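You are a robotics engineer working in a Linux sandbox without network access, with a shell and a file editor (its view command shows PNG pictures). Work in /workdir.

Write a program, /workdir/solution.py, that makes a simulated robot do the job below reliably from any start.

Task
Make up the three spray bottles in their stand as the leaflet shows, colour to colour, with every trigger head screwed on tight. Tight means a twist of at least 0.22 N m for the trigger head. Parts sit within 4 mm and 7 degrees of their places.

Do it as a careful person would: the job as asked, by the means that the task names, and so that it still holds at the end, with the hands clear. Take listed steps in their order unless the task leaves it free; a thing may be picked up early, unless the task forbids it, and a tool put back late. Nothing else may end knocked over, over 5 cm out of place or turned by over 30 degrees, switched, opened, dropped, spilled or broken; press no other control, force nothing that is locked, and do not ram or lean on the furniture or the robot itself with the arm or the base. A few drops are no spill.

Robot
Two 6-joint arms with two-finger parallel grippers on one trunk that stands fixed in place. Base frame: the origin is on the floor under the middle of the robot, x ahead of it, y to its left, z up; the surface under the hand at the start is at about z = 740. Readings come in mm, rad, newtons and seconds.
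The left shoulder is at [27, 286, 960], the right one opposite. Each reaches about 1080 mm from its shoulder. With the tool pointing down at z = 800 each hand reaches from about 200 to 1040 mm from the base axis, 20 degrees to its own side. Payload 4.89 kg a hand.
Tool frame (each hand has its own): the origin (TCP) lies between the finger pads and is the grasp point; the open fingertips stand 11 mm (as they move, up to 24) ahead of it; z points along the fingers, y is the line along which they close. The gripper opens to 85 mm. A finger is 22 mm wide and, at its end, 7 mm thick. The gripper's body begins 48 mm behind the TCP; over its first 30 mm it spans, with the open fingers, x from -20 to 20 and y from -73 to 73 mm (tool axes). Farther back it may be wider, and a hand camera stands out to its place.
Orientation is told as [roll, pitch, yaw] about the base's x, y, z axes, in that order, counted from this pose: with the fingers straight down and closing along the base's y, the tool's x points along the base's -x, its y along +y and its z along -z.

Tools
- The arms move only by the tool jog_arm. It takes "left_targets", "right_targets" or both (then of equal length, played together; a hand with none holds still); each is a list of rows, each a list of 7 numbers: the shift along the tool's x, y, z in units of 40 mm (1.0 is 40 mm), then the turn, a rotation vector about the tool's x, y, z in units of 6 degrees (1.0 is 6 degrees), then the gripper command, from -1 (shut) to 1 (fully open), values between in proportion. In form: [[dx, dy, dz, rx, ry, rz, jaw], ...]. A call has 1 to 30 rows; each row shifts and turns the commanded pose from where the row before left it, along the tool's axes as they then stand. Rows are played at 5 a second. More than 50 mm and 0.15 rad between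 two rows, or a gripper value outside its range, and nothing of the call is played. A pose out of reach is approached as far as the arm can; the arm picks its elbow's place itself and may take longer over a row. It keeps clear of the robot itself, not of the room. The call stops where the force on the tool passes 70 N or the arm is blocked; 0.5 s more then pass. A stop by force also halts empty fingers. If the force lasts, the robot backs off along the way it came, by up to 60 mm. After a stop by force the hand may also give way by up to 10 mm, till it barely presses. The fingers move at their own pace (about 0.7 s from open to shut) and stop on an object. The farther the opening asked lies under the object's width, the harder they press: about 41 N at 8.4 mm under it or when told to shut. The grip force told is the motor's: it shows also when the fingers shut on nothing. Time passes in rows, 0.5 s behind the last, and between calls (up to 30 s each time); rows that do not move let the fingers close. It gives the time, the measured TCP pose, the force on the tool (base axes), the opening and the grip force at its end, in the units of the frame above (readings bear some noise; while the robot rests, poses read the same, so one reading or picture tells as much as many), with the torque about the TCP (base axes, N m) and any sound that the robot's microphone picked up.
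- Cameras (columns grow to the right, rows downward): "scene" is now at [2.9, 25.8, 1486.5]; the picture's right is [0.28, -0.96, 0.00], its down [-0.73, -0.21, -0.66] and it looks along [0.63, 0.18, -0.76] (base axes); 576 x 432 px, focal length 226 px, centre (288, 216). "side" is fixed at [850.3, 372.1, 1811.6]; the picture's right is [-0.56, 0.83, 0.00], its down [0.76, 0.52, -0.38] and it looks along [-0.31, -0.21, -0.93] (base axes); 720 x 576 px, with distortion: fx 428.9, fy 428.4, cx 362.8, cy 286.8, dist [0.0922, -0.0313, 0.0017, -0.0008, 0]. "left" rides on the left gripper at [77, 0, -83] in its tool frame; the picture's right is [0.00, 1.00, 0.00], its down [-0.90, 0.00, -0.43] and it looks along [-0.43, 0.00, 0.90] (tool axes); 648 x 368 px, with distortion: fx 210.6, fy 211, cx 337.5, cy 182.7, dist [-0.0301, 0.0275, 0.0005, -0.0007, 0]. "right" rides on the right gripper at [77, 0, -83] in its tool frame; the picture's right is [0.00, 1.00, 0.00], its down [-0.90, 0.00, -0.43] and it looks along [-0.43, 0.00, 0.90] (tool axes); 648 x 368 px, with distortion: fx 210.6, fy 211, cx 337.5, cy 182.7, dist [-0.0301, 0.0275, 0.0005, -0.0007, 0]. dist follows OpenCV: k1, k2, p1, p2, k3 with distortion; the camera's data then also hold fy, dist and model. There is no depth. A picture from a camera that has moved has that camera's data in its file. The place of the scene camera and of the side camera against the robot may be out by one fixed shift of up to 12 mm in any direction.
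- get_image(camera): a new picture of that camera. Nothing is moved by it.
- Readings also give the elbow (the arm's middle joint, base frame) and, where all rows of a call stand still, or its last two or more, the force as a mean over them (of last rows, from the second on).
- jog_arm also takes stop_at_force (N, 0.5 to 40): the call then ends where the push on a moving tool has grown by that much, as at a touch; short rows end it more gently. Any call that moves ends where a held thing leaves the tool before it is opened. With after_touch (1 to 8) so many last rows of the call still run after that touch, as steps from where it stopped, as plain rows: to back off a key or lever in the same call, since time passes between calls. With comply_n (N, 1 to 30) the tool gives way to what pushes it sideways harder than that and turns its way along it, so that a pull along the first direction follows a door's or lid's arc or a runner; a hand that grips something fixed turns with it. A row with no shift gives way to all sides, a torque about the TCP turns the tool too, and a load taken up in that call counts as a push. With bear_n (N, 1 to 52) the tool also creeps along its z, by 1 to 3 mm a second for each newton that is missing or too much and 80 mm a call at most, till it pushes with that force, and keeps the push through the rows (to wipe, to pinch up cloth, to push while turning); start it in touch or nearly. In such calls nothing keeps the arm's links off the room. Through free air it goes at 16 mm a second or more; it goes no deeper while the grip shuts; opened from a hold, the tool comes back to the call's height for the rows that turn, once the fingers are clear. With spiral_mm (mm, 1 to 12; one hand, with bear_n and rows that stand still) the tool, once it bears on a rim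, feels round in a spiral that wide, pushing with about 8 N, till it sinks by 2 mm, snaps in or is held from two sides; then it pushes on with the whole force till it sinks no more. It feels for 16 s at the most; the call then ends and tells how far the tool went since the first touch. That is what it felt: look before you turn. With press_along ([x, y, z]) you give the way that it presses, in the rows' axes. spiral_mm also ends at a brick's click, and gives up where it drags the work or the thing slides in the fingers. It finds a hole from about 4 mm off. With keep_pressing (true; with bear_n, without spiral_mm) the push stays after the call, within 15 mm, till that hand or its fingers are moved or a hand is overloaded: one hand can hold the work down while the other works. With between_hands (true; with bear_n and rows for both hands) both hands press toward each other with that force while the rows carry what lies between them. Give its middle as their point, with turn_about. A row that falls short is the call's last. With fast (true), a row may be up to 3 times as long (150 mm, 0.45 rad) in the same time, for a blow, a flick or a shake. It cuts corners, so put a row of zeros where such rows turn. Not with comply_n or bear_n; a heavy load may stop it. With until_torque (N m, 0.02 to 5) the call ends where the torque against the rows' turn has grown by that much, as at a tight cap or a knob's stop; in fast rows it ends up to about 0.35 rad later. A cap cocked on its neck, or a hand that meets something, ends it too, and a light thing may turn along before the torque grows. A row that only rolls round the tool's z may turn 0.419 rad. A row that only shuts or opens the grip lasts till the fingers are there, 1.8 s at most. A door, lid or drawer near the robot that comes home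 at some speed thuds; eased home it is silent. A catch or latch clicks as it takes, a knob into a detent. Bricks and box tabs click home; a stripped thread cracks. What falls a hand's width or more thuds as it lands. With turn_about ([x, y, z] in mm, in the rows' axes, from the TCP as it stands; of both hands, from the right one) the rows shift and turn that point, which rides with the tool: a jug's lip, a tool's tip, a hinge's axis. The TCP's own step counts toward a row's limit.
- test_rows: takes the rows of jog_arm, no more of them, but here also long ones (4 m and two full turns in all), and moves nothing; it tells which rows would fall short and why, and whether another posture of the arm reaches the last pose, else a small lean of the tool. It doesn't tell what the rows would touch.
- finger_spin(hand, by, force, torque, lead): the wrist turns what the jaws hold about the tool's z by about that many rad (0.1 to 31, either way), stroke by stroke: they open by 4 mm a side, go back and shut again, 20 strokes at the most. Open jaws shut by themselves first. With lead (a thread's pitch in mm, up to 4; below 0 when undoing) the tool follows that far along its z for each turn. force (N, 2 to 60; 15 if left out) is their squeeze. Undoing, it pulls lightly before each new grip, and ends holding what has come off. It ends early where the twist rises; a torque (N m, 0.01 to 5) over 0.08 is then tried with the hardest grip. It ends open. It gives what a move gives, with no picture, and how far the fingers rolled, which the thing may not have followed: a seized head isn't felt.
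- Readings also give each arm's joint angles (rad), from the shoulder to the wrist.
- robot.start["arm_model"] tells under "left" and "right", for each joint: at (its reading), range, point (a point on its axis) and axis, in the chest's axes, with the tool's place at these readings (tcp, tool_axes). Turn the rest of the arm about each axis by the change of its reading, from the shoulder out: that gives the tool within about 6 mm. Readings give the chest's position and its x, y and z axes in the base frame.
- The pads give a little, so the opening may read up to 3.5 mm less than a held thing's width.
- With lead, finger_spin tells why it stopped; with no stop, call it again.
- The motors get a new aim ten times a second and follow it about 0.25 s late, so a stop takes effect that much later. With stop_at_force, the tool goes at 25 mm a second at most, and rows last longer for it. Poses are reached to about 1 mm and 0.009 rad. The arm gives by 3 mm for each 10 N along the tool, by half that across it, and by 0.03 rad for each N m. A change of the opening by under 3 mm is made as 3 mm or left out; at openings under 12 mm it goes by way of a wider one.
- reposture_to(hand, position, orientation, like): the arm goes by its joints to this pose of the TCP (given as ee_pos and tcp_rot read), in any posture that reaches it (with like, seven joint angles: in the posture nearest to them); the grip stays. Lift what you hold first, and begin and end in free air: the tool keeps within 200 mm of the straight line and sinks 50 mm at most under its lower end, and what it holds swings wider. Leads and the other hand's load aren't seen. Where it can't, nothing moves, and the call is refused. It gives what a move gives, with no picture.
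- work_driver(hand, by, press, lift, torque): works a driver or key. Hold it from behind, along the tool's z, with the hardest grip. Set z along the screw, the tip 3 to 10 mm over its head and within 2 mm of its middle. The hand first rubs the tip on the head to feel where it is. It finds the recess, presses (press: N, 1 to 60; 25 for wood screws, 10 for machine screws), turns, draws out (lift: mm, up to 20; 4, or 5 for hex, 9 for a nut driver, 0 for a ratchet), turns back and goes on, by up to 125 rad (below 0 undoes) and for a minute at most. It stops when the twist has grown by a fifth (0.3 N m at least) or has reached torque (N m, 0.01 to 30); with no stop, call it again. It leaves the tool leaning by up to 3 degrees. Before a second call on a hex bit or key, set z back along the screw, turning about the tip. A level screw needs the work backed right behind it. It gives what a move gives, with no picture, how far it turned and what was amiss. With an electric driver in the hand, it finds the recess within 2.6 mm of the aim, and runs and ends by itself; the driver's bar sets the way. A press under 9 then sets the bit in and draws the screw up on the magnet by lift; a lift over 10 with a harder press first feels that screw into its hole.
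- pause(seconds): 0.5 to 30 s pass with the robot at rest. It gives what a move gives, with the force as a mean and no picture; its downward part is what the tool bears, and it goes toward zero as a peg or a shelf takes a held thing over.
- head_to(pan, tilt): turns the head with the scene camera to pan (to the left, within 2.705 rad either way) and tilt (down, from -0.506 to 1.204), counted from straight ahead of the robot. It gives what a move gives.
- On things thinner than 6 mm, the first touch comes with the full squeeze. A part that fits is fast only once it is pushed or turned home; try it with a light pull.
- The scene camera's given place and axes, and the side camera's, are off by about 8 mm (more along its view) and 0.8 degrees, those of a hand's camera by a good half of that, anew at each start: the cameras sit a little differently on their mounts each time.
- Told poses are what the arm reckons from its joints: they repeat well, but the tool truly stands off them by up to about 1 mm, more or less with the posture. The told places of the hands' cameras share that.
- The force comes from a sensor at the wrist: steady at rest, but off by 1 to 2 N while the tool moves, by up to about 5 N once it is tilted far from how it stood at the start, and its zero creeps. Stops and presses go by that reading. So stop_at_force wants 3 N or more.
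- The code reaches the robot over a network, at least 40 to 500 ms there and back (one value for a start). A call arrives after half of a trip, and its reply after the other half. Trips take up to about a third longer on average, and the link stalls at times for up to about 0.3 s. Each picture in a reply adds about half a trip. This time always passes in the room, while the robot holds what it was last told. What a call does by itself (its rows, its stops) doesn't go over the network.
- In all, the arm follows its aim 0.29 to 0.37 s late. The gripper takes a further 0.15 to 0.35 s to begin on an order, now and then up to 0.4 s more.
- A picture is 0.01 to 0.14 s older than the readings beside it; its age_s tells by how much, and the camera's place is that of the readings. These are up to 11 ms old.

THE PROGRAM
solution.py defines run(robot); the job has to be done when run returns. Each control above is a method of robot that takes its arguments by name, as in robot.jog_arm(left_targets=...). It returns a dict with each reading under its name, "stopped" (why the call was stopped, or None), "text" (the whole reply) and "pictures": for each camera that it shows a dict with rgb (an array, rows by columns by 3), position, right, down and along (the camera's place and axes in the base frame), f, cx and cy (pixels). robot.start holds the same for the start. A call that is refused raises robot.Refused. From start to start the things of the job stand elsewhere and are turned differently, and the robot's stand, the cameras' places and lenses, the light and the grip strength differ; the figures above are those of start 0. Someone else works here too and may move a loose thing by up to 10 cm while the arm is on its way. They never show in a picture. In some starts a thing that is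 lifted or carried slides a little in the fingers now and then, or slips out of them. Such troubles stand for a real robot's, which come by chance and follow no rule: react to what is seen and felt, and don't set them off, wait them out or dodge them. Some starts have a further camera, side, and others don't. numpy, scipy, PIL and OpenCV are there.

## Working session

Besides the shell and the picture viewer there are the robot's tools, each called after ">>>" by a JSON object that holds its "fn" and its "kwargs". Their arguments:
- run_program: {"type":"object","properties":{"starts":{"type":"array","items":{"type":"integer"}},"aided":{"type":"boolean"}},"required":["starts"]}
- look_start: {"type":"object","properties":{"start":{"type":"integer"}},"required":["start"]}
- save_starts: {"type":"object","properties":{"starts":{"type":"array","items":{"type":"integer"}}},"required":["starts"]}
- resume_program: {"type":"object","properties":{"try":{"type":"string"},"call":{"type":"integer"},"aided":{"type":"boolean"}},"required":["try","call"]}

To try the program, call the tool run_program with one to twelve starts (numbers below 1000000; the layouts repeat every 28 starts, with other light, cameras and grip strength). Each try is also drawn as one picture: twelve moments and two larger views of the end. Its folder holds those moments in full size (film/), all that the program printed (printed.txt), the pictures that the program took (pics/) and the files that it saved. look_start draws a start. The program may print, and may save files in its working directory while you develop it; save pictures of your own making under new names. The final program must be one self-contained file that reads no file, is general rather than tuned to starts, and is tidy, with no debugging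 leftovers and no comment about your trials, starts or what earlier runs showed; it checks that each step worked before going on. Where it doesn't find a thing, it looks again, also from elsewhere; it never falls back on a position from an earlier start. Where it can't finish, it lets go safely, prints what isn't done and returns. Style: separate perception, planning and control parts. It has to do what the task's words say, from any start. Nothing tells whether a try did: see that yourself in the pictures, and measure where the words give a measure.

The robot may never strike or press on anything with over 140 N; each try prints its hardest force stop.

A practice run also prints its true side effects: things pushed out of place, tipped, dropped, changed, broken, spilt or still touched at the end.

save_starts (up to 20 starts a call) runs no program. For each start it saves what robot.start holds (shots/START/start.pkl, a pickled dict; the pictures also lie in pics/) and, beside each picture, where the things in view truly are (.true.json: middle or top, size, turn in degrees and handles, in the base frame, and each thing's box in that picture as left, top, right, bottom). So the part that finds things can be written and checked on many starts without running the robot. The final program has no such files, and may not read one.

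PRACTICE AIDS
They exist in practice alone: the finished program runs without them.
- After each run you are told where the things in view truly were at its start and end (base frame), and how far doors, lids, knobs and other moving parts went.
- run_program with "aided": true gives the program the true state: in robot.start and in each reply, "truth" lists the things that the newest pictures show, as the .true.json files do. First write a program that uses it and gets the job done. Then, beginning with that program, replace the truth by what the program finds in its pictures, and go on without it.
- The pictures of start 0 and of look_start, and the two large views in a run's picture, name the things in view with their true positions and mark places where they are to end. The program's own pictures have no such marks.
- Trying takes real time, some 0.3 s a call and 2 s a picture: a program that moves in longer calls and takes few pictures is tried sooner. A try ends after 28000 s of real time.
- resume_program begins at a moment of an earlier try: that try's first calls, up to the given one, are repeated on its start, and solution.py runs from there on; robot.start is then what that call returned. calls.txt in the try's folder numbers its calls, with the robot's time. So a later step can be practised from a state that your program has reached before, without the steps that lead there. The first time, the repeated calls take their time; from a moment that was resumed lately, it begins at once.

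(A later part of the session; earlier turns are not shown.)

```bash
cd /workdir/dev && cat p4_planning.py
```

```text
# ======================================================================================
# Planning
# ======================================================================================

class Kinematics:
    """Closed-form kinematics of one arm, elbow up and with the wrist as at the start."""

    def __init__(self, model, chest):
        joints = [0, 1, 3, 4, 5, 6]
        points = np.array(model["point"])[joints] + chest
        axes = np.array(model["axis"])[joints]
        normal = axes[1]
        self.base = points[0]
        self.limits = np.array(model["range"])[joints] + [0.06, -0.06]
        self.limits[2, 0] = 0.22
        self.limits[4] = 0.3, np.pi - 0.3
        self.upper, self.fore = (np.linalg.norm(np.cross(points[i + 1] - points[i], normal)) for i in (1, 2))
        self.wrist = np.linalg.norm(np.cross(points[4] - points[5], axes[5]))
        self.hand = abs((points[4] - chest - model["tcp"]) @ axes[5])
        self.offset = (points[4] - self.base) @ normal

    def solve(self, poses):
        """Joint angles for tool poses, and how far (rad) they stay inside their limits."""
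        along, across = poses[..., :3, 2], poses[..., :3, 1]
        centre = poses[..., :3, 3] - self.hand * along - self.base
        reach = np.sqrt(np.maximum(centre[..., 0] ** 2 + centre[..., 1] ** 2 - self.offset ** 2, 1.0))
        pan = np.arctan2(centre[..., 1], centre[..., 0]) - np.arctan2(self.offset, reach)
        out, normal = self.plane(pan)
        link = unit(np.cross(along, normal))
        link_out, link_up = (link * out).sum(-1), link[..., 2]
        far, high = reach - self.wrist * link_out, centre[..., 2] - self.wrist * link_up
        cosine = (far ** 2 + high ** 2 - self.upper ** 2 - self.fore ** 2) / (2 * self.upper * self.fore)
        elbow = np.arccos(np.clip(cosine, -1, 1))
        lift = np.arctan2(far, high) - np.arctan2(self.fore * np.sin(elbow), self.upper + self.fore * cosine)
        bend = lift + elbow - np.arctan2(-link_up, link_out)
        swing = np.arccos(np.clip((normal * along).sum(-1), -1, 1))
        level = np.cross(link, along)
        roll = np.arctan2((across * link).sum(-1), (across * level).sum(-1))
        joints = np.stack([pan, lift, elbow, bend, swing, roll], -1)
        slack = np.minimum(joints - self.limits[:, 0], self.limits[:, 1] - joints).min(-1)
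        return joints, np.where(reach > 1.0, slack, -1.0)

    @staticmethod
    def plane(pan):
        zero = np.zeros_like(pan)
        return np.stack([np.cos(pan), np.sin(pan), zero], -1), np.stack([-np.sin(pan), np.cos(pan), zero], -1)

    def forward(self, joints):
        """Tool poses for joint angles, and the elbow and wrist points on the way there."""
        pan, lift, elbow, bend, swing, roll = np.moveaxis(joints, -1, 0)
        out, normal = self.plane(pan)

        def ray(angle):
            return np.sin(angle)[..., None] * out + np.cos(angle)[..., None] * UP

        knee = self.base + self.upper * ray(lift)
        first = knee + self.fore * ray(lift + elbow)
        second = first + self.offset * normal
        link = ray(lift + elbow - bend + np.pi / 2)
        third = second + self.wrist * link
        along = np.cos(swing)[..., None] * normal + np.sin(swing)[..., None] * np.cross(normal, link)
        across = np.cos(roll)[..., None] * np.cross(link, along) + np.sin(roll)[..., None] * link
        poses = np.zeros(pan.shape + (4, 4))
        poses[..., :3, :] = np.stack([np.cross(across, along), across, along, third + self.hand * along], -1)
        poses[..., 3, 3] = 1
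        return poses, np.stack([knee, first, second, third], -2)

    def chain(self, pose):
        """The corners of the arm, from the shoulder to the tool, when the tool has this pose."""
        elbow, first, second, third = self.forward(self.solve(pose)[0])[1]
        aside = second - first
        return [self.base, self.base + aside, elbow + aside, elbow, first, second, third, pose[:3, 3]]


@functools.cache
def hand_spheres(opening):
    """Spheres that cover the hand, in the tool's frame: x, y, z, radius, and the room that each should have."""
    half, tip = opening / 2, fingertip(opening)
    finger = [(x, half + 3.5, tip - back, 3.7, 7) for x in (-7.5, 0, 7.5) for back in (3.6, 12, 24)]
    finger += [(x, half + 8.5, tip - back, 5.5, 7) for x in (-2.5, 2.5) for back in (9, 19, 30)]
    finger += [(-9, half + 10, tip - 45, 11, 10), (9, half + 10, tip - 45, 11, 10), (0, half + 22, tip - 48, 13, 10),
               (0, half / 2 + 40, tip / 2 - 66, 16, 12), (0, 54, -86, 19, 15), (0, 12, -90, 30, 15)]
    body = [(0, 0, z, 44, 20) for z in (-120, -155, -190, -225)]
    body += [(84, 0, -97, 30, 20), (50, 0, -110, 22, 20)] + [(-42, y, z, 16, 12) for y in (-8, 8) for z in (-92, -110)]
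    return np.vstack([finger, np.array(finger) * (1, -1, 1, 1, 1), body])


def load_spheres(shape, grasp):
    """Points on a held part, in the tool's frame, as spheres without a radius."""
    points = apply(inverse(grasp), shape.skin(12))
    return np.c_[points, np.zeros(len(points)), np.full(len(points), 12)]


def segment_distances(points, start, end):
    run = end - start
    share = np.clip(((points - start) * run).sum(-1, keepdims=True) / (run ** 2).sum(-1, keepdims=True), 0, 1)
    return np.linalg.norm(points - start - share * run, axis=-1)


class Grip:
    """A way to pinch a part across its z axis, with the tool's poses in the part's frame that do it.

    The tool leans from the axis toward each azimuth, with the pads' lowest corner at the given height.
    From below it is the other way up, and the height is that of the highest corner.
    """

    def __init__(self, height, width, opening, squeeze, azimuths, leans, cost=0.0, deepest=-9, from_below=False):
        self.width, self.opening, self.squeeze = width, opening, squeeze
        poses = []
        for azimuth, lean in itertools.product(azimuths, leans):
            side = -1 if lean < 0 else 1
            corner = max(np.interp(abs(lean), (0, 15, 30, 45, 60, 90), (11, 5, 3, 0, -3, -9)), deepest)
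            poses.append(shift(z=height) @ turn(x=180 * from_below) @ turn(z=azimuth) @ shift(side * corner)
                         @ turn(y=180 + lean) @ shift(side * 11, 0, -fingertip(width)))
        self.poses = np.array(poses)
        self.leans = np.round([180 - tilt_of(pose) for pose in poses])
        self.costs = cost + self.leans / 40


ALL_ROUND = range(0, 360, 15)
STEEP = (0, 15, -15, 30, -30)
FLAT = (45, -45, 60, -60, 75, -75)
GRIPS = {
    "bottle": [Grip(143, 26.5, 48, 12, ALL_ROUND, STEEP + FLAT),
               Grip(143, 26.5, 36, 12, ALL_ROUND, STEEP + FLAT, cost=2),
               *[Grip(height, width, width + 19, width - 6, azimuths, FLAT[2:], cost=6, from_below=height < 50)
                 for height in (75, 35) for width, azimuths in ((43, (0, 180)), (65, (90, 270)))]],
    "collar": [Grip(-2.8, 43, 58, 33, ALL_ROUND, STEEP + (60,)),
               Grip(-2.8, 43, 51, 33, ALL_ROUND, STEEP + (60,), cost=2)],
    "tube": [Grip(163.8, 10, 20, 4, ALL_ROUND, STEEP),
             Grip(163, 10, 20, 4, ALL_ROUND, FLAT[:4], cost=3, deepest=1)],
    "head": [Grip(34.5, 28, 50, 14, (90, 270), STEEP),
             Grip(34.5, 28, 39, 14, (90, 270), STEEP, cost=2),
             Grip(2.5, 34, 45, 24, (0, 180), (62, -62, 73, -73, 85, -85)),
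             Grip(2.5, 34, 41, 24, (0, 180), (62, -62, 73, -73, 85, -85), cost=2),
             Grip(2.5, 34, 42, 24, (-15, 15, 165, 195), (75, -75, 85, -85), cost=2)]}
SEATING_LEAN = {"bottle": 30, "collar": 30, "tube": 60, "head": 0}
LIFTS = {"bottle": 35, "collar": 30, "tube": 55, "head": 40}
HOVERS = {"bottle": 47, "collar": 44, "tube": 172, "head": 40, "table": 28}
STAND_OFF = 80
PARKING = {"left": tool_pose((380, 760, 1150)), "right": tool_pose((380, -700, 1150))}
TRIPLET = np.array([shift(), shift(0, 35, 0), shift(30, 17, 14)])


@dataclasses.dataclass
class Move:
    """How an arm takes a part and where it puts it: on its seat, or on the table if the seat is None."""
    arm: object
    part: Part
    grip: Grip
    grasp: np.ndarray
    lift: np.ndarray
    target: np.ndarray
    seat: Part
    cost: float
    origin: np.ndarray = None

    @property
    def hover(self):
        return HOVERS[self.part.kind if self.seat else "table"]


class Space:
    """The free space over the table. Whatever isn't a part is taken to be solid down to the table.

    While one arm works, the other one is taken to be parked.
    """

    def __init__(self, scene, arms):
        self.scene, self.clutter, self.columns = scene, None, None
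        self.parked = {arm: other.kinematics.chain(PARKING[other.side]) for arm, other in itertools.permutations(arms)}

    def obstacles(self, without):
        scene = self.scene
        if scene.clutter is not self.clutter:
            self.clutter = scene.clutter
            tops = self.clutter[np.argsort(-self.clutter[:, 2]), :3]
            tops = tops[np.unique(np.round(tops[:, :2] / 3), axis=0, return_index=True)[1]]
            columns = np.vstack([tops[tops[:, 2] - depth > TABLE] - depth * UP for depth in range(0, 300, 7)])
            self.columns = cKDTree(columns[scene.apart(columns, 5)], balanced_tree=False)
        skins = [apply(part.pose, part.shape.skin(4)) for part in scene.parts if part is not without and part.pose is not None]
        return [self.columns, cKDTree(np.vstack(skins), balanced_tree=False)]

    @staticmethod
    def distances(obstacles, points, farthest):
        return np.minimum.reduce([tree.query(points, distance_upper_bound=farthest)[0] for tree in obstacles])

    def room(self, obstacles, arm, joints, spheres):
        """For each posture and each sphere of hand, load and wrist: its room (mm), and what it should have."""
        poses, links = arm.kinematics.forward(joints)
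        elbow, first, second, third = np.moveaxis(links, 1, 0)
        wrist = np.stack([third, second, first, (first + second) / 2, 0.8 * first + 0.2 * elbow, 0.6 * first + 0.4 * elbow], 1)
        centres = np.concatenate([np.einsum("nij,kj->nki", poses[:, :3, :3], spheres[:, :3]) + poses[:, None, :3, 3], wrist], 1)
        radii, wanted = np.r_[spheres[:, 3], 65, 65, 65, 55, 55, 55], np.r_[spheres[:, 4], [25] * 6]
        room = np.empty(centres.shape[:2])
        for small, farthest in (radii < 20, 52), (radii >= 20, 100):
            room[:, small] = self.distances(obstacles, centres[:, small], farthest) - radii[small]
        over_table = centres[..., 2] - TABLE - radii
        room = np.minimum(room, np.where(radii > 15, over_table, 5 * (over_table - 1)))
        base, aside, parked = arm.kinematics.base, second - first, self.parked[arm]
        hand = np.flatnonzero((spheres[:, 3] > 15) & (spheres[:, 2] > -160))
        bulky = np.flatnonzero(radii[:len(spheres) + 2] > 15)
        capsules = [(elbow, first, 44, hand), (base + aside, elbow + aside, 58, bulky), (base, base + aside, 66, bulky),
                    (base, base * (1, 1, 0), 85, bulky), (UP, 1500 * UP, 110, bulky)]
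        capsules += [(start, end, 80, np.flatnonzero(radii > 25)) for start, end in zip(parked, parked[1:])]
        for start, end, radius, which in capsules:
            reach = segment_distances(centres[:, which], start[..., None, :], end[..., None, :])
            room[:, which] = np.minimum(room[:, which], reach - radius - np.minimum(radii[which], 50))
        return np.minimum(room, 30), wanted


class Planner:
    """Chooses grasps, places, viewpoints and routes that keep clear of what the scene holds."""

    def __init__(self, scene, arms):
        self.scene, self.arms, self.space = scene, arms, Space(scene, arms)
        self.shunned = []

    def shun(self, pose):
        """Makes poses like one that didn't work out dearer."""
        self.shunned.append(pose)

    def price(self, obstacles, arm, stations, spheres):
        """What it costs to pass each list of tool poses: nothing with room to spare, infinity if it can't be done."""
        joints, slack = arm.kinematics.solve(stations)
        slack = np.where(np.ptp(joints[..., 5], axis=1) < 2, slack.min(1), -1)
        costs = np.full(len(stations), np.inf)
        low = stations[..., 2, 3] - 200 * stations[..., 2, 2] < TABLE + 45
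        able = np.flatnonzero((slack > 0) & ~low.any(1))
        if len(able):
            room, wanted = self.space.room(obstacles, arm, joints[able].reshape(-1, 6), spheres)
            room = room.reshape(len(able), stations.shape[1], -1).min(1)
            crowding = (np.maximum(1 - room / wanted, 0) ** 2).sum(1) + 8 * np.maximum(1 - room.min(1) / 2, 0) ** 2
            costs[able] = np.where(room.min(1) > -2, crowding + 3 * np.maximum(1 - slack[able] / 0.3, 0) ** 2, np.inf)
        for pose in self.shunned:
            near = np.linalg.norm(stations[..., :3, 3] - pose[:3, 3], axis=-1) < 25
            costs += 6 * (near & ((stations[..., :3, :3] * pose[:3, :3]).sum((-1, -2)) > 2.85)).any(1)
        return costs

    def price_handling(self, obstacles, arm, grip, tools, rises):
        """The cost of the open hand's way to each of these tool poses, and of the shut hand's way up."""
        ways = np.array([shift(z=-back) for back in (0, 10, 25, 50, STAND_OFF)])
        costs = self.price(obstacles, arm, tools[:, None] @ ways, hand_spheres(grip.opening))
        able = np.isfinite(costs)
        steps = np.vstack([np.linspace(a, b, 3) for a, b in zip([np.zeros(3), *rises], rises)])
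        raised = np.array([shift(*step) for step in steps]) @ tools[able, None]
        costs[able] += self.price(obstacles, arm, raised, hand_spheres(grip.width)) / 2
        return costs

    def way_out(self, obstacles, part, pose):
        """The shifts that bring a part clear: straight up, or first along its axis from under something."""
        rise, along = LIFTS[part.kind] * UP, pose[:3, 2] * (1, 1, 0)
        ways = [[rise]] + [[6 * UP, 6 * UP + far * along, rise + far * along] for far in (-50, 50, -100, 100)]
        skin = apply(pose, part.shape.skin(6))
        skin = skin[skin[:, 2] > pose[2, 3] + 45] if part.kind == "tube" and tilt_of(pose) < 20 else skin

        def crowding(way):
            steps = np.vstack([np.linspace(a, b, 5)[1:] for a, b in zip([np.zeros(3), *way], way)])
            return (self.space.distances(obstacles, skin + steps[:, None], 4) < 3).sum() + 25 * len(way)

        return np.array(min(ways, key=crowding))

    def moves(self, part, pose, targets, seat):
        """Ways to bring a part from this pose to each of the targets, the cheapest first."""
        obstacles = self.space.obstacles(part)
        lift, hover = self.way_out(obstacles, part, pose), HOVERS[part.kind if seat else "table"]
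        best = {}
        for arm, grip in itertools.product(self.arms, GRIPS[part.kind]):
            usable = np.flatnonzero(grip.leans <= (SEATING_LEAN[part.kind] if seat else 180))
            if not len(usable):
                continue
            picks = grip.costs[usable] + self.price_handling(obstacles, arm, grip, pose @ grip.poses[usable], lift)
            order = np.argsort(picks)
            pairs = [(index, target) for index in order[np.isfinite(picks[order])] for target in range(len(targets))]
            if not pairs or picks.min() > 3 + min((move.cost for move in best.values()), default=np.inf):
                continue
            index, target = np.array(pairs).T
            tools = targets[target] @ grip.poses[usable[index]]
            joints, slack = arm.kinematics.solve(tools)
            travel = np.abs(joints - arm.kinematics.solve(pose @ grip.poses[usable[index]])[0]).sum(1) / 8
            hopeful = np.where((slack > 0) & (tools[:, 2, 2] < 0.05), picks[index] + travel, np.inf)
            tried = np.argsort(hopeful)[:min(np.isfinite(hopeful).sum(), 600)]
            if len(tried):
                costs = hopeful[tried] + self.price_handling(obstacles, arm, grip, tools[tried], [hover * UP])
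                for cost, k in zip(costs, tried):
                    place = tuple(apply(targets[target[k]], part.shape.middle).round(-1))
                    if cost < (best[place].cost if place in best else np.inf):
                        best[place] = Move(arm, part, grip, grip.poses[usable[index[k]]], lift, targets[target[k]], seat, cost)
        return sorted(best.values(), key=lambda move: move.cost)

    def places(self, part, pose, tilt):
        """Poses on bare spots of the table in which a part has room, with this tilt."""
        rests = np.array(resting(part.shape, tilt, range(0, 360, 20), height=0))
        obstacles = self.space.obstacles(part)
        spots = self.scene.spots[self.scene.spots[:, 2] > (42 if part.kind == "bottle" else 32)]
        room = self.space.distances(obstacles, np.c_[spots[:, :2], np.full(len(spots), TABLE + 40)], 130)
        merit = np.minimum(room, 130) + np.minimum(spots[:, 2], 60) - np.linalg.norm(spots[:, :2] - pose[:2, 3], axis=1) / 6
        chosen = []
        for spot in spots[np.argsort(-merit), :2]:
            if len(chosen) < 14 and all(np.linalg.norm(spot - other) > 60 for other in chosen):
                chosen.append(spot)
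        poses = np.array([shift(*spot) @ rest for spot in chosen for rest in rests]).reshape(-1, 4, 4)
        skin = part.shape.skin(12)
        return poses[[self.space.distances(obstacles, apply(place, skin), 15).min() > 14 for place in poses]]

    def next_move(self, part, pose, seat, targets, stops=2):
        """The first move on a part's way to its seat. A part that lies is first stood up, or pulled into the open."""
        upright = tilt_of(pose) < 30
        options = self.moves(part, pose, targets, seat)[:1] if upright or part.kind == "tube" else []
        attitude = shift(*-pose[:3, 3]) @ pose
        for left, tilt in enumerate([turn(), attitude][:min(stops, 1 if upright else 2)]):
            if part.kind != "tube" and not any(option.cost < 12 for option in options):
                for move in self.moves(part, pose, self.places(part, pose, tilt), None)[:6]:
                    onward = self.next_move(part, move.target, seat, targets, left)
                    if onward:
                        options.append(dataclasses.replace(move, cost=move.cost + onward.cost + 2))
                        break
        return min(options, key=lambda move: move.cost, default=None)

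    def viewpoint(self, point, distance, arms, subject=None, toward=UP):
        """An arm and three tool poses from which its camera has a free sight of a point."""
        sight = np.array([-0.30, 0, 0.954])
        poses = np.array([tool_pose(point, yaw, pitch, roll) @ shift(*-((77, 0, -83) + sight * distance * scale))
                          for yaw in range(0, 360, 30) for pitch in (-30, -15, 0, 15, 30) for roll in (-25, 0, 25)
                          for scale in (1, 1.4)])
        lines = np.einsum("nij,j->ni", poses[:, :3, :3], -sight)
        rays = point + lines[:, None] * np.arange(40, distance, 12)[:, None]
        hidden = np.maximum(1 - self.space.distances(self.space.obstacles(subject), rays, 25).min(1) / 25, 0)
        costs = 10 * hidden ** 2 + 8 * (1 - lines @ unit(toward)) + np.tile((0, 3), len(poses) // 2)
        obstacles, options = self.space.obstacles(None), []
        for arm in arms:
            travel = np.abs(arm.kinematics.solve(poses)[0] - arm.kinematics.solve(arm.pose)[0]).sum(1) / 6
            spheres = hand_spheres(85) + (0, 0, 0, 0, 20)
            total = costs + travel + self.price(obstacles, arm, poses[:, None] @ TRIPLET, spheres)
            options.append((total.min(), arm, poses[total.argmin()] @ TRIPLET))
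        cost, arm, triplet = min(options, key=lambda option: option[0])
        return (arm, triplet) if np.isfinite(cost) else None

    def twist_room(self, arm, axis, sense):
        """How many degrees the hand can still turn about an upright axis; a sense of -1 is clockwise from above."""
        angles = np.arange(5, 181, 5)
        poses = np.array([axis @ turn(z=sense * angle) @ inverse(axis) @ arm.pose for angle in angles])
        return 5 * np.argmin(np.r_[arm.kinematics.solve(poses)[1] > 0, False])

    def peek(self, move, hover):
        """A tool pose near the hovering one from which the camera sees past the held part."""
        poses = np.array([shift(z=rise) @ hover @ shift(x, y) for x, y in ((-30, 50), (-30, -50), (0, 40), (0, -40), (0, 0))
                          for rise in (25, 0)])
        spheres = np.vstack([hand_spheres(move.grip.width), load_spheres(move.part.shape, move.grasp)])
        costs = self.price(self.space.obstacles(move.part), move.arm, poses[:, None], spheres)
        return poses[np.argmin(costs + np.arange(len(poses)) // 4)]

    def route(self, arm, start, goal, spheres, carried=None):
        """Tool poses that lead up, over and down to a goal, with the joints turning evenly; None if there is no room."""
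        obstacles, kinematics = self.space.obstacles(carried), arm.kinematics
        lowest = min(start[2, 3], goal[2, 3])
        best = np.inf, None
        for height in lowest + np.array([0, 40, 80, 120, 170, 220, 280, 340, 400]):
            keys = [kinematics.solve(start)[0], self.raised(kinematics, start, height),
                    self.raised(kinematics, goal, height), kinematics.solve(goal)[0]]
            joints = np.vstack([np.linspace(a, b, int((np.abs(b - a) / (1, 1, 1, 2, 2, 4)).max() / 0.012) + 2)
                                for a, b in zip(keys, keys[1:])])
            poses = kinematics.forward(joints)[0]
            room = self.space.room(obstacles, arm, joints, spheres)[0]
            way = np.r_[0, np.cumsum(np.linalg.norm(np.diff(poses[:, :3, 3], axis=0), axis=1))][:, None]
            wanted = np.minimum(np.minimum(room[0] + 0.2 * way, room[-1] + 0.2 * (way[-1] - way)), 29)
            lack = np.linalg.norm(np.maximum(wanted - room, 0).max(0) * np.where(room.min(0) < 10, 3, 1))
            if lack < 0.9 * best[0] and (room > np.minimum(wanted, 4) - 2.5).all():
                best = lack, poses
            if best[0] < 6:
                break
        return None if best[1] is None else self.in_rows(best[1])

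    @staticmethod
    def raised(kinematics, pose, height):
        """The joint angles that hold the tool at this height over a pose, drawn in if that is out of reach."""
        inward, rise = unit((kinematics.base - pose[:3, 3]) * (1, 1, 0)), max(height - pose[2, 3], 0)
        poses = np.array([shift(*(share * rise * UP + pull * inward)) @ pose
                          for share in (1, 0.5) for pull in range(0, 2 * int(rise) + 1, 20)] + [pose])
        joints, slack = kinematics.solve(poses)
        alike = np.abs(joints - joints[-1]).max(1) < 2
        return joints[np.argmax(np.r_[(slack > 0)[:-1], True] & alike)]

    @staticmethod
    def in_rows(poses):
        """Fewer poses along the same path, about one row's length apart."""
        steps = [max(np.divide(gap(a, b), (40, 7))) for a, b in zip(poses, poses[1:])]
        lengths = np.r_[0, np.cumsum(steps)]
        stations = np.interp(np.linspace(0, lengths[-1], int(lengths[-1]) + 2)[1:], lengths, np.arange(len(poses)))
        return [blend(poses[int(k)], poses[min(int(k) + 1, len(poses) - 1)], k % 1) for k in stations]
```

```bash
cd /workdir/dev && cat p5_control.py p6_job.py
```

```text
# ======================================================================================
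# Control
# ======================================================================================

class Trouble(Exception):
    """A step didn't work out."""


class Arm:
    """One arm with its gripper and camera: it follows poses, and keeps its latest readings."""

    def __init__(self, robot, side):
        self.robot, self.side = robot, side
        self.kinematics = Kinematics(robot.start["arm_model"][side], np.array(robot.start["chest position"]))
        self.camera = Camera(robot.start["pictures"][side])
        self.asked = 85.0
        self.note(robot.start)

    def note(self, reply):
        place, angles, self.opening, self.force, self.torque = (
            np.array(reply[f"{self.side}_{name}"], float) for name in ("ee_pos", "tcp_rot", "opening", "ft_force", "ft_torque"))
        self.pose = tool_pose(place, *angles[::-1] / DEG)
        self.stopped = reply.get("stopped")

    def view(self):
        picture = self.robot.get_image(camera=self.side)["pictures"][self.side]
        view = View(self.camera, picture, self.pose, float(self.opening))
        self.pose = view.tool
        return view

    def rows(self, poses):
        """The rows that lead from the present pose through these."""
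        return [[*map(float, np.r_[(inverse(a) @ b)[:3, 3] / 40, rotation_between(a, b) / 6]), min(self.asked / 42.5 - 1, 1.0)]
                for a, b in zip([self.pose, *poses], poses)]

    def jog(self, poses, **options):
        self.note(self.robot.jog_arm(**{f"{self.side}_targets": self.rows(poses)}, **options))

    def can_follow(self, path):
        """Whether the robot finds this path in reach and clear of itself."""
        poses = [path[k] for k in np.unique(np.linspace(0, len(path) - 1, 30).round().astype(int))]
        try:
            return "fall short" not in self.robot.test_rows(**{f"{self.side}_targets": self.rows(poses)})["text"]
        except self.robot.Refused:
            return True

    def follow(self, path, **options):
        """Goes through these poses on straight lines. Tells whether it has arrived."""
        poses = []
        for a, b in zip([self.pose, *path], path):
            count = int(max(np.divide(gap(a, b), (46, 8)))) + 1
            poses += [blend(a, b, (k + 1) / count) for k in range(count)]
        for first in range(0, len(poses), 30):
            batch = poses[first:first + 30]
            self.jog(batch, **options)
            if self.stopped or not self.is_at(batch[-1], 5, 2):
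                return False
        return True

    def is_at(self, pose, millimetres, degrees):
        return all(np.less(gap(self.pose, pose), (millimetres, degrees)))

    def feel_to(self, goal, force=6.0):
        """Goes straight to a goal, gently at first and at last, till it touches something. Gives the way left."""
        start, length = self.pose, max(gap(self.pose, goal)[0], 0.1)
        stations = np.r_[np.arange(6, min(22, length - 10), 2.5), np.arange(max(length - 9, 1), length, 1.5), length]
        self.follow([blend(start, goal, station / length) for station in stations], stop_at_force=force)
        return gap(self.pose, goal)[0]

    def feel_round(self):
        """Presses down on a rim and searches for the hole in a small spiral."""
        down = [float(value) for value in -self.pose[2, :3]]
        self.jog([self.pose] * 3, bear_n=6, spiral_mm=4, press_along=down)

    def rise(self, height):
        return self.follow([shift(z=height) @ self.pose])

    def set_opening(self, width):
        if width != self.asked:
            self.asked = width
            self.jog([self.pose])

    def holds(self, grip):
        return self.opening > grip.squeeze + 2.5 and abs(self.opening - grip.width) < 5

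    def twist(self, axis, angle, step, **options):
        """Turns the hand about an upright axis, rising or sinking with the thread. Gives the angle turned."""
        start = self.pose
        angles = np.linspace(0, angle, int(np.ceil(abs(angle) / step)) + 1)[1:]
        self.jog([axis @ shift(z=THREAD_PITCH * a / 360) @ turn(z=a) @ inverse(axis) @ start for a in angles], **options)
        return angle / 2 + wrap(yaw_of(self.pose @ inverse(start)) - angle / 2)


# ======================================================================================
# The job
# ======================================================================================

SURVEY = {
    "right": [(470, -330, 1080, 0, 15, 0), (580, -200, 1090, -80, 10, 0), (720, -300, 1070, 0, 5, -10),
              (720, -60, 1070, 20, 0, 0), (560, -120, 1090, 80, 10, 0), (460, -30, 1080, 10, 15, 10),
              (540, -330, 1080, 80, 0, -10)],
    "left": [(470, 720, 1080, 10, 15, 0), (580, 660, 1090, 80, 10, 0), (700, 720, 1080, 0, 5, 10),
             (600, 560, 1080, -80, 10, 10), (740, 470, 1070, 15, 0, 0), (700, 200, 1070, 0, 5, -10),
             (560, 260, 1090, -80, 10, 0), (470, 150, 1080, 0, 15, 0), (540, 380, 1080, 80, 5, -10),
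             (470, 440, 1070, 0, 15, 0)]}
THREAD_ANGLE = 733.0
TIGHTENING_TORQUE = 0.33
POCKET_PLAY = 5.0


class Job:
    """The steps of the leaflet, each checked and, where it went wrong, taken again."""

    def __init__(self, robot):
        self.arms = {side: Arm(robot, side) for side in PARKING}
        self.scene = Scene()
        self.planner = Planner(self.scene, list(self.arms.values()))
        self.working = None
        self.held = None
        self.pockets = {}
        self.tight = []
        self.thread_angle = THREAD_ANGLE

    def do(self):
        scene = self.scene
        self.survey()
        self.read_stand()
        bottles = list(scene.bottles.values())
        for parts in (bottles, scene.collars, scene.tubes, list(scene.heads.values())):
            self.fit_all(parts)
        self.use(None)

    # ---- getting about

    def use(self, arm):
        """Makes way for this arm: the other one goes to its parking place."""
        if self.working not in (None, arm):
            self.travel(self.working, PARKING[self.working.side])
        self.working = arm

    def travel(self, arm, goal, onward=()):
        """Takes a hand, and what it holds, to a pose; only if it could also go on along the onward poses."""
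        self.use(arm)
        spheres = hand_spheres(round(float(arm.opening)))
        if self.held:
            spheres = np.vstack([spheres, load_spheres(self.held.part.shape, self.held.grasp)])
        path = self.planner.route(arm, arm.pose, goal, spheres, self.held and self.held.part)
        if path is None or not arm.can_follow([*path, *onward]):
            self.planner.shun(goal)
            raise Trouble("no way there")
        if not arm.follow(path):
            self.check_hold()
            self.planner.shun(goal)
            arm.rise(25)
            raise Trouble("stopped on the way")

    # ---- looking

    def survey(self):
        """Takes pictures of the whole table with both hands' cameras, from above all that stands on it."""
        for arm in self.arms.values():
            arm.rise(max(1110 - arm.pose[2, 3], 1))
        triplets = []
        for side, stations in SURVEY.items():
            arm, taken = self.arms[side], []
            other, = set(self.arms.values()) - {arm}
            other.follow([PARKING[other.side]])
            for station in stations:
                taken.append(self.pictures(arm, tool_pose(station[:3], *station[3:]) @ TRIPLET))
            arm.camera.calibrate([view for triplet in taken for view in triplet[:2]])
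            for view in itertools.chain(*taken):
                view.settle()
            triplets += taken
            self.working = arm
        self.scene.take_in(triplets, self.scene.parts)
        self.scene.find_spots([triplet[0] for triplet in triplets])

    @staticmethod
    def pictures(arm, poses):
        views = []
        for pose in poses:
            if not arm.is_at(pose, 1.5, 0.5):
                arm.follow([pose])
            views.append(arm.view())
        return views

    def look(self, point, distance, arms=None, subject=None, toward=UP):
        """Three pictures of a point, from places next to each other."""
        for _ in range(6):
            found = self.planner.viewpoint(point, distance, arms or self.planner.arms, subject, toward)
            if found is None:
                break
            arm, poses = found
            try:
                self.travel(arm, poses[0], poses[1:])
            except Trouble:
                continue
            arm.set_opening(85)
            return self.pictures(arm, poses)
        raise Trouble("no place to look from")

    def find(self, part, near):
        """Looks for a part that isn't where it was: on the seats near a place, then ever farther from that place."""
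        scene = self.scene
        part.pose = part.seat = None
        if self.find_on_seat(part, near):
            return
        places = sorted(block((330, 560, 790), range(-380, 800, 230), (TABLE,)), key=lambda place: np.linalg.norm(place - near))
        sights = [(np.r_[near[:2], TABLE], side) for side in ((0, 0, 1), (-1, 1, 2), (-1, -1, 2))]
        for place, toward in sights + [(place, UP) for place in places]:
            with contextlib.suppress(Trouble):
                first = self.look(place, 340, toward=np.array(toward))
                scene.take_in([first], [part], (place[:2] - 300, place[:2] + 300))
                if part.pose is not None:
                    other_side = unit((part.middle - first[0].eye) * (1, 1, 0)) + 3 * UP
                    second = self.look(part.middle, 240, subject=part, toward=other_side)
                    if scene.choose(part, first + second, [part.pose]):
                        return
            part.pose = None
        raise LookupError(f"the {part.name} is nowhere to be seen")

    def find_on_seat(self, part, near):
        """Whether a part has dropped onto a seat near this place."""
        for seat in self.seats(part):
            targets = self.targets(part, seat)
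            if np.linalg.norm((targets[0, :3, 3] - near)[:2]) < 70:
                views = self.look(apply(targets[0], part.shape.vertices[-1] * UP), 240)
                if part.kind == "head":
                    return self.scene.choose(part, views, [targets[0] @ turn(z=yaw) for yaw in range(0, 360, 20)])
                if self.scene.sits(part, targets[0], views):
                    part.pose, part.seat = targets[0], seat
                    return True
        return False

    def read_stand(self):
        """Looks at the stand's long sides till its front and the colour of each pocket are plain."""
        stand, views = self.scene.stand, []
        if stand.pose is None:
            self.find(stand, np.array([550, 150, TABLE]))
        for x, side in itertools.product((0, -90, 90), (-1, 1)):
            toward = stand.pose[:3, :3] @ (0, side, 1)
            try:
                triplet = self.look(apply(stand.pose, (x, 28 * side, 30)), 280, subject=stand, toward=toward)
            except Trouble:
                continue
            views += triplet
            self.scene.choose(stand, views, [stand.pose])
            front, colours, sureness = read_marks(stand.pose, views)
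            if sureness > 3:
                break
        stand.pose, self.pockets = front, dict(zip(colours, POCKETS))

    # ---- fitting parts

    def seats(self, part):
        """What a part can still go on."""
        if part.kind in ("stand", "bottle"):
            return [self.scene.stand] * (part.kind == "bottle")
        taken = [other.seat for other in self.scene.parts if other.kind == part.kind]
        return [bottle for bottle in self.scene.bottles.values()
                if bottle not in taken and (part.kind != "head" or bottle.colour == part.colour)]

    def targets(self, part, seat):
        """The poses in which a part is right on its seat."""
        x = self.pockets[part.colour] if part.kind == "bottle" else 0
        if part.kind == "head":
            yaws = [yaw_of(inverse(seat.pose) @ self.scene.stand.pose) + self.thread_angle]
        else:
            yaws = range(0, 360, 180 if part.kind == "bottle" else 30)
        return np.array([seat.pose @ shift(x, 0, SEAT_HEIGHTS[part.kind]) @ turn(z=yaw) for yaw in yaws])

    def plan(self, part, seat):
        return self.planner.next_move(part, part.pose, seat, self.targets(part, seat))

    def choose_work(self, parts):
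        """The part to fit next and its seat, such that the other parts get seats that suit them too."""
        pairs = [(part, seat) for part in parts for seat in self.seats(part)]
        if parts[0].kind in ("bottle", "head"):
            return min(pairs, key=lambda pair: (pair[0].troubles // 2, tilt_of(pair[0].pose) // 30))
        moves = [self.plan(*pair) for pair in pairs]
        costs = np.reshape([move.cost + 3 * (move.arm is not self.working) if move else 1e3 for move in moves], (len(parts), -1))
        rows, columns = linear_sum_assignment(costs)
        first = np.argmin(costs[rows, columns] + [1e3 * (part.troubles // 2) for part in parts])
        return pairs[rows[first] * costs.shape[1] + columns[first]]

    def fit_all(self, parts):
        """Puts each of three parts of a kind on its seat."""
        part = None
        for _ in range(16):
            left = [part for part in parts if part.seat is None]
            if not left:
                return
            try:
                for lost in left:
                    if lost.pose is None:
                        self.find(lost, np.array([500, 150, TABLE]))
                if part not in left:
                    part, seat = self.choose_work(left)
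                self.advance(part, seat)
            except Trouble as trouble:
                print(f"{parts[0].kind}: {trouble}; trying again")
                self.recover()
                if part:
                    part.troubles += 1
                part = None
        raise LookupError(f"the {parts[0].kind}s could not all be fitted")

    def advance(self, part, seat):
        """Looks at a part closely, and moves it to its seat or a step toward it."""
        move = self.plan(part, seat)
        point = (part.pose @ move.grasp)[:3, 3] if move else part.middle
        for _ in range(2):
            views = self.look(point, 200, move and [move.arm], part)
            before = part.middle
            if not self.scene.look_closely(part, views):
                self.find(part, before)
            if part.seat:
                return
            point = part.middle
            if np.linalg.norm(point - before) < 25:
                break
        move = self.plan(part, seat)
        if move is None:
            self.planner.shun(views[0].tool)
            raise Trouble("no room to take it")
        self.pick(move, views)
        self.put(move)
        if move.seat and part.kind == "head":
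            self.screw_tight(move)
        self.release(move)

    def pick(self, move, views):
        """Takes a part, after making sure on the way down that it hasn't been moved, and lifts it clear."""
        arm, part = move.arm, move.part
        grasping = part.pose @ move.grasp
        self.travel(arm, grasping @ shift(z=-STAND_OFF), [grasping, shift(*move.lift[-1]) @ grasping])
        arm.set_opening(move.grip.opening)
        try:
            for back in (32, 0):
                view = arm.view()
                if not self.scene.still_there(part, view, views):
                    raise Trouble("it isn't where it was")
                views, grasping = [*views, view], part.pose @ move.grasp
                arm.follow([grasping @ shift(z=(inverse(grasping) @ arm.pose)[2, 3])])
                if arm.feel_to(grasping @ shift(z=-back), 5) > 4:
                    self.planner.shun(grasping)
                    raise Trouble("the hand met something")
            if arm.stopped:
                arm.follow([arm.pose @ shift(z=-1.5)])
            if not self.scene.still_there(part, arm.view(), views):
                raise Trouble("it isn't between the fingers")
            arm.set_opening(move.grip.squeeze)
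            if not arm.holds(move.grip):
                self.planner.shun(grasping)
                raise Trouble("the grip failed")
        except Trouble:
            arm.set_opening(move.grip.opening)
            arm.follow([grasping @ shift(z=-STAND_OFF)])
            raise
        self.held = move
        move.origin, start = part.pose, arm.pose
        lifted = arm.follow([shift(*step) @ start for step in move.lift], stop_at_force=20)
        self.check_hold()
        if not lifted:
            self.planner.shun(grasping)
            raise Trouble("it is caught on something")

    def check_hold(self):
        move = self.held
        if move and not move.arm.holds(move.grip):
            self.held = None
            move.arm.set_opening(move.grip.opening)
            move.arm.rise(30)
            self.find(move.part, move.arm.pose[:3, 3])
            raise Trouble("it slipped out of the fingers")

    def aim(self, move):
        """Brings the held part over its target, going by what the camera shows of both."""
        arm, part, seat = move.arm, move.part, move.seat
        hover = shift(z=move.hover) @ move.target @ move.grasp
        self.travel(arm, self.planner.peek(move, hover) if seat else hover, [hover, move.target @ move.grasp])
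        views = self.pictures(arm, [arm.pose, hover] if seat else [hover])
        self.check_hold()
        squash = min((arm.opening + 0.2) / move.grip.width, 1) if part.kind == "bottle" else 1
        grasp = held_pose(part, move.grasp, views[-1], squash)
        if grasp is not None:
            move.grasp = grasp
        if seat:
            for view in views:
                view.hide(part.shape, view.tool @ inverse(move.grasp))
            on_seat = inverse(seat.pose) @ move.target
            if not self.scene.sight_seat(seat, views):
                raise Trouble("its seat isn't where it was")
            move.target = seat.pose @ on_seat
        if not arm.follow([shift(z=move.hover) @ move.target @ move.grasp], stop_at_force=10):
            raise Trouble("it can't be brought over its place")

    def put(self, move):
        """Lowers the held part till it rests on its target."""
        arm = move.arm
        for attempt in range(3):
            self.aim(move)
            goal = shift(z=-3) @ move.target @ move.grasp
            slack = 6 if move.seat else 14
            if arm.feel_to(goal) > slack and attempt and move.seat and arm.holds(move.grip):
                arm.feel_round()
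                arm.feel_to(shift(z=goal[2, 3] - arm.pose[2, 3]) @ arm.pose)
            self.check_hold()
            if arm.pose[2, 3] - goal[2, 3] < slack:
                move.part.pose = arm.pose @ inverse(move.grasp)
                return
            arm.rise(goal[2, 3] + 3 + move.hover - arm.pose[2, 3])
        raise Trouble("it doesn't go in")

    def release(self, move):
        """Lets go, draws the hand back and checks that the part sits on its seat."""
        arm, part, scene = move.arm, move.part, self.scene
        arm.set_opening(move.grip.opening)
        self.held = None
        arm.follow([arm.pose @ shift(z=-STAND_OFF)])
        if move.seat:
            part.pose = part.pose if part.kind == "head" else move.target
            top = apply(part.pose, part.shape.vertices[-1] * UP)
            if not (scene.sits(part, part.pose, [arm.view()]) or scene.sits(part, part.pose, self.look(top, 220))):
                self.find(part, top)
                raise Trouble("it hasn't stayed on its seat")
            part.seat = move.seat

    def recover(self):
        """Puts a part that is still in the hand back where it came from."""
        move = self.held
        if move:
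            move.target, move.seat = move.origin, None
            self.put(move)
            self.release(move)

    # ---- screwing

    def regrip(self, move, axis, sense):
        """Lets go of a head on its neck, turns the hand back by half a turn and takes the head again."""
        arm = move.arm
        grasping = axis @ turn(z=-180 * sense) @ inverse(axis) @ arm.pose
        arm.set_opening(move.grip.opening)
        above = shift(z=48) @ arm.pose
        arm.follow([above, axis @ turn(z=-90 * sense) @ inverse(axis) @ above, shift(z=48) @ grasping])
        if arm.feel_to(grasping) > 3:
            raise Trouble("the hand met something")
        arm.set_opening(move.grip.squeeze)
        move.grasp = turn(z=-180 * sense) @ move.grasp

    def screw_tight(self, move):
        """Turns a head down its thread, slowly at the end, till it takes the tightening torque."""
        arm, head = move.arm, move.part
        axis = shift(*head.pose[:3, 3])
        turned, running, rest = 0.0, True, arm.torque[2]
        while turned < 2 * THREAD_ANGLE:
            room = self.planner.twist_room(arm, axis, -1)
            if room < 20:
                self.regrip(move, axis, -1)
            elif running:
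                turned -= arm.twist(axis, -min(room, self.thread_angle - 30 - turned), 6, bear_n=6, until_torque=0.12)
                running = not arm.stopped and turned < self.thread_angle - 35
            else:
                missing = TIGHTENING_TORQUE - max(arm.torque[2] - rest, 0)
                if missing < 0.03:
                    break
                turned -= arm.twist(axis, -min(room, 45), 1.5, until_torque=missing)
                if arm.stopped:
                    break
        off = yaw_of(inverse(self.scene.stand.pose) @ arm.pose @ inverse(move.grasp))
        print("SCREW turned", turned, "off", off, "sunk", head.pose[2, 3] - (arm.pose @ inverse(move.grasp))[2, 3])
        arm.twist(axis, float(np.clip(-off, 0.1, 2 * POCKET_PLAY)), 1.5, until_torque=0.1)
        head.pose = arm.pose @ inverse(move.grasp)
        self.tight.append(head)


def run(robot):
    job = Job(robot)
    try:
        job.do()
    except (LookupError, Trouble) as problem:
        print("Not done:", problem)
```

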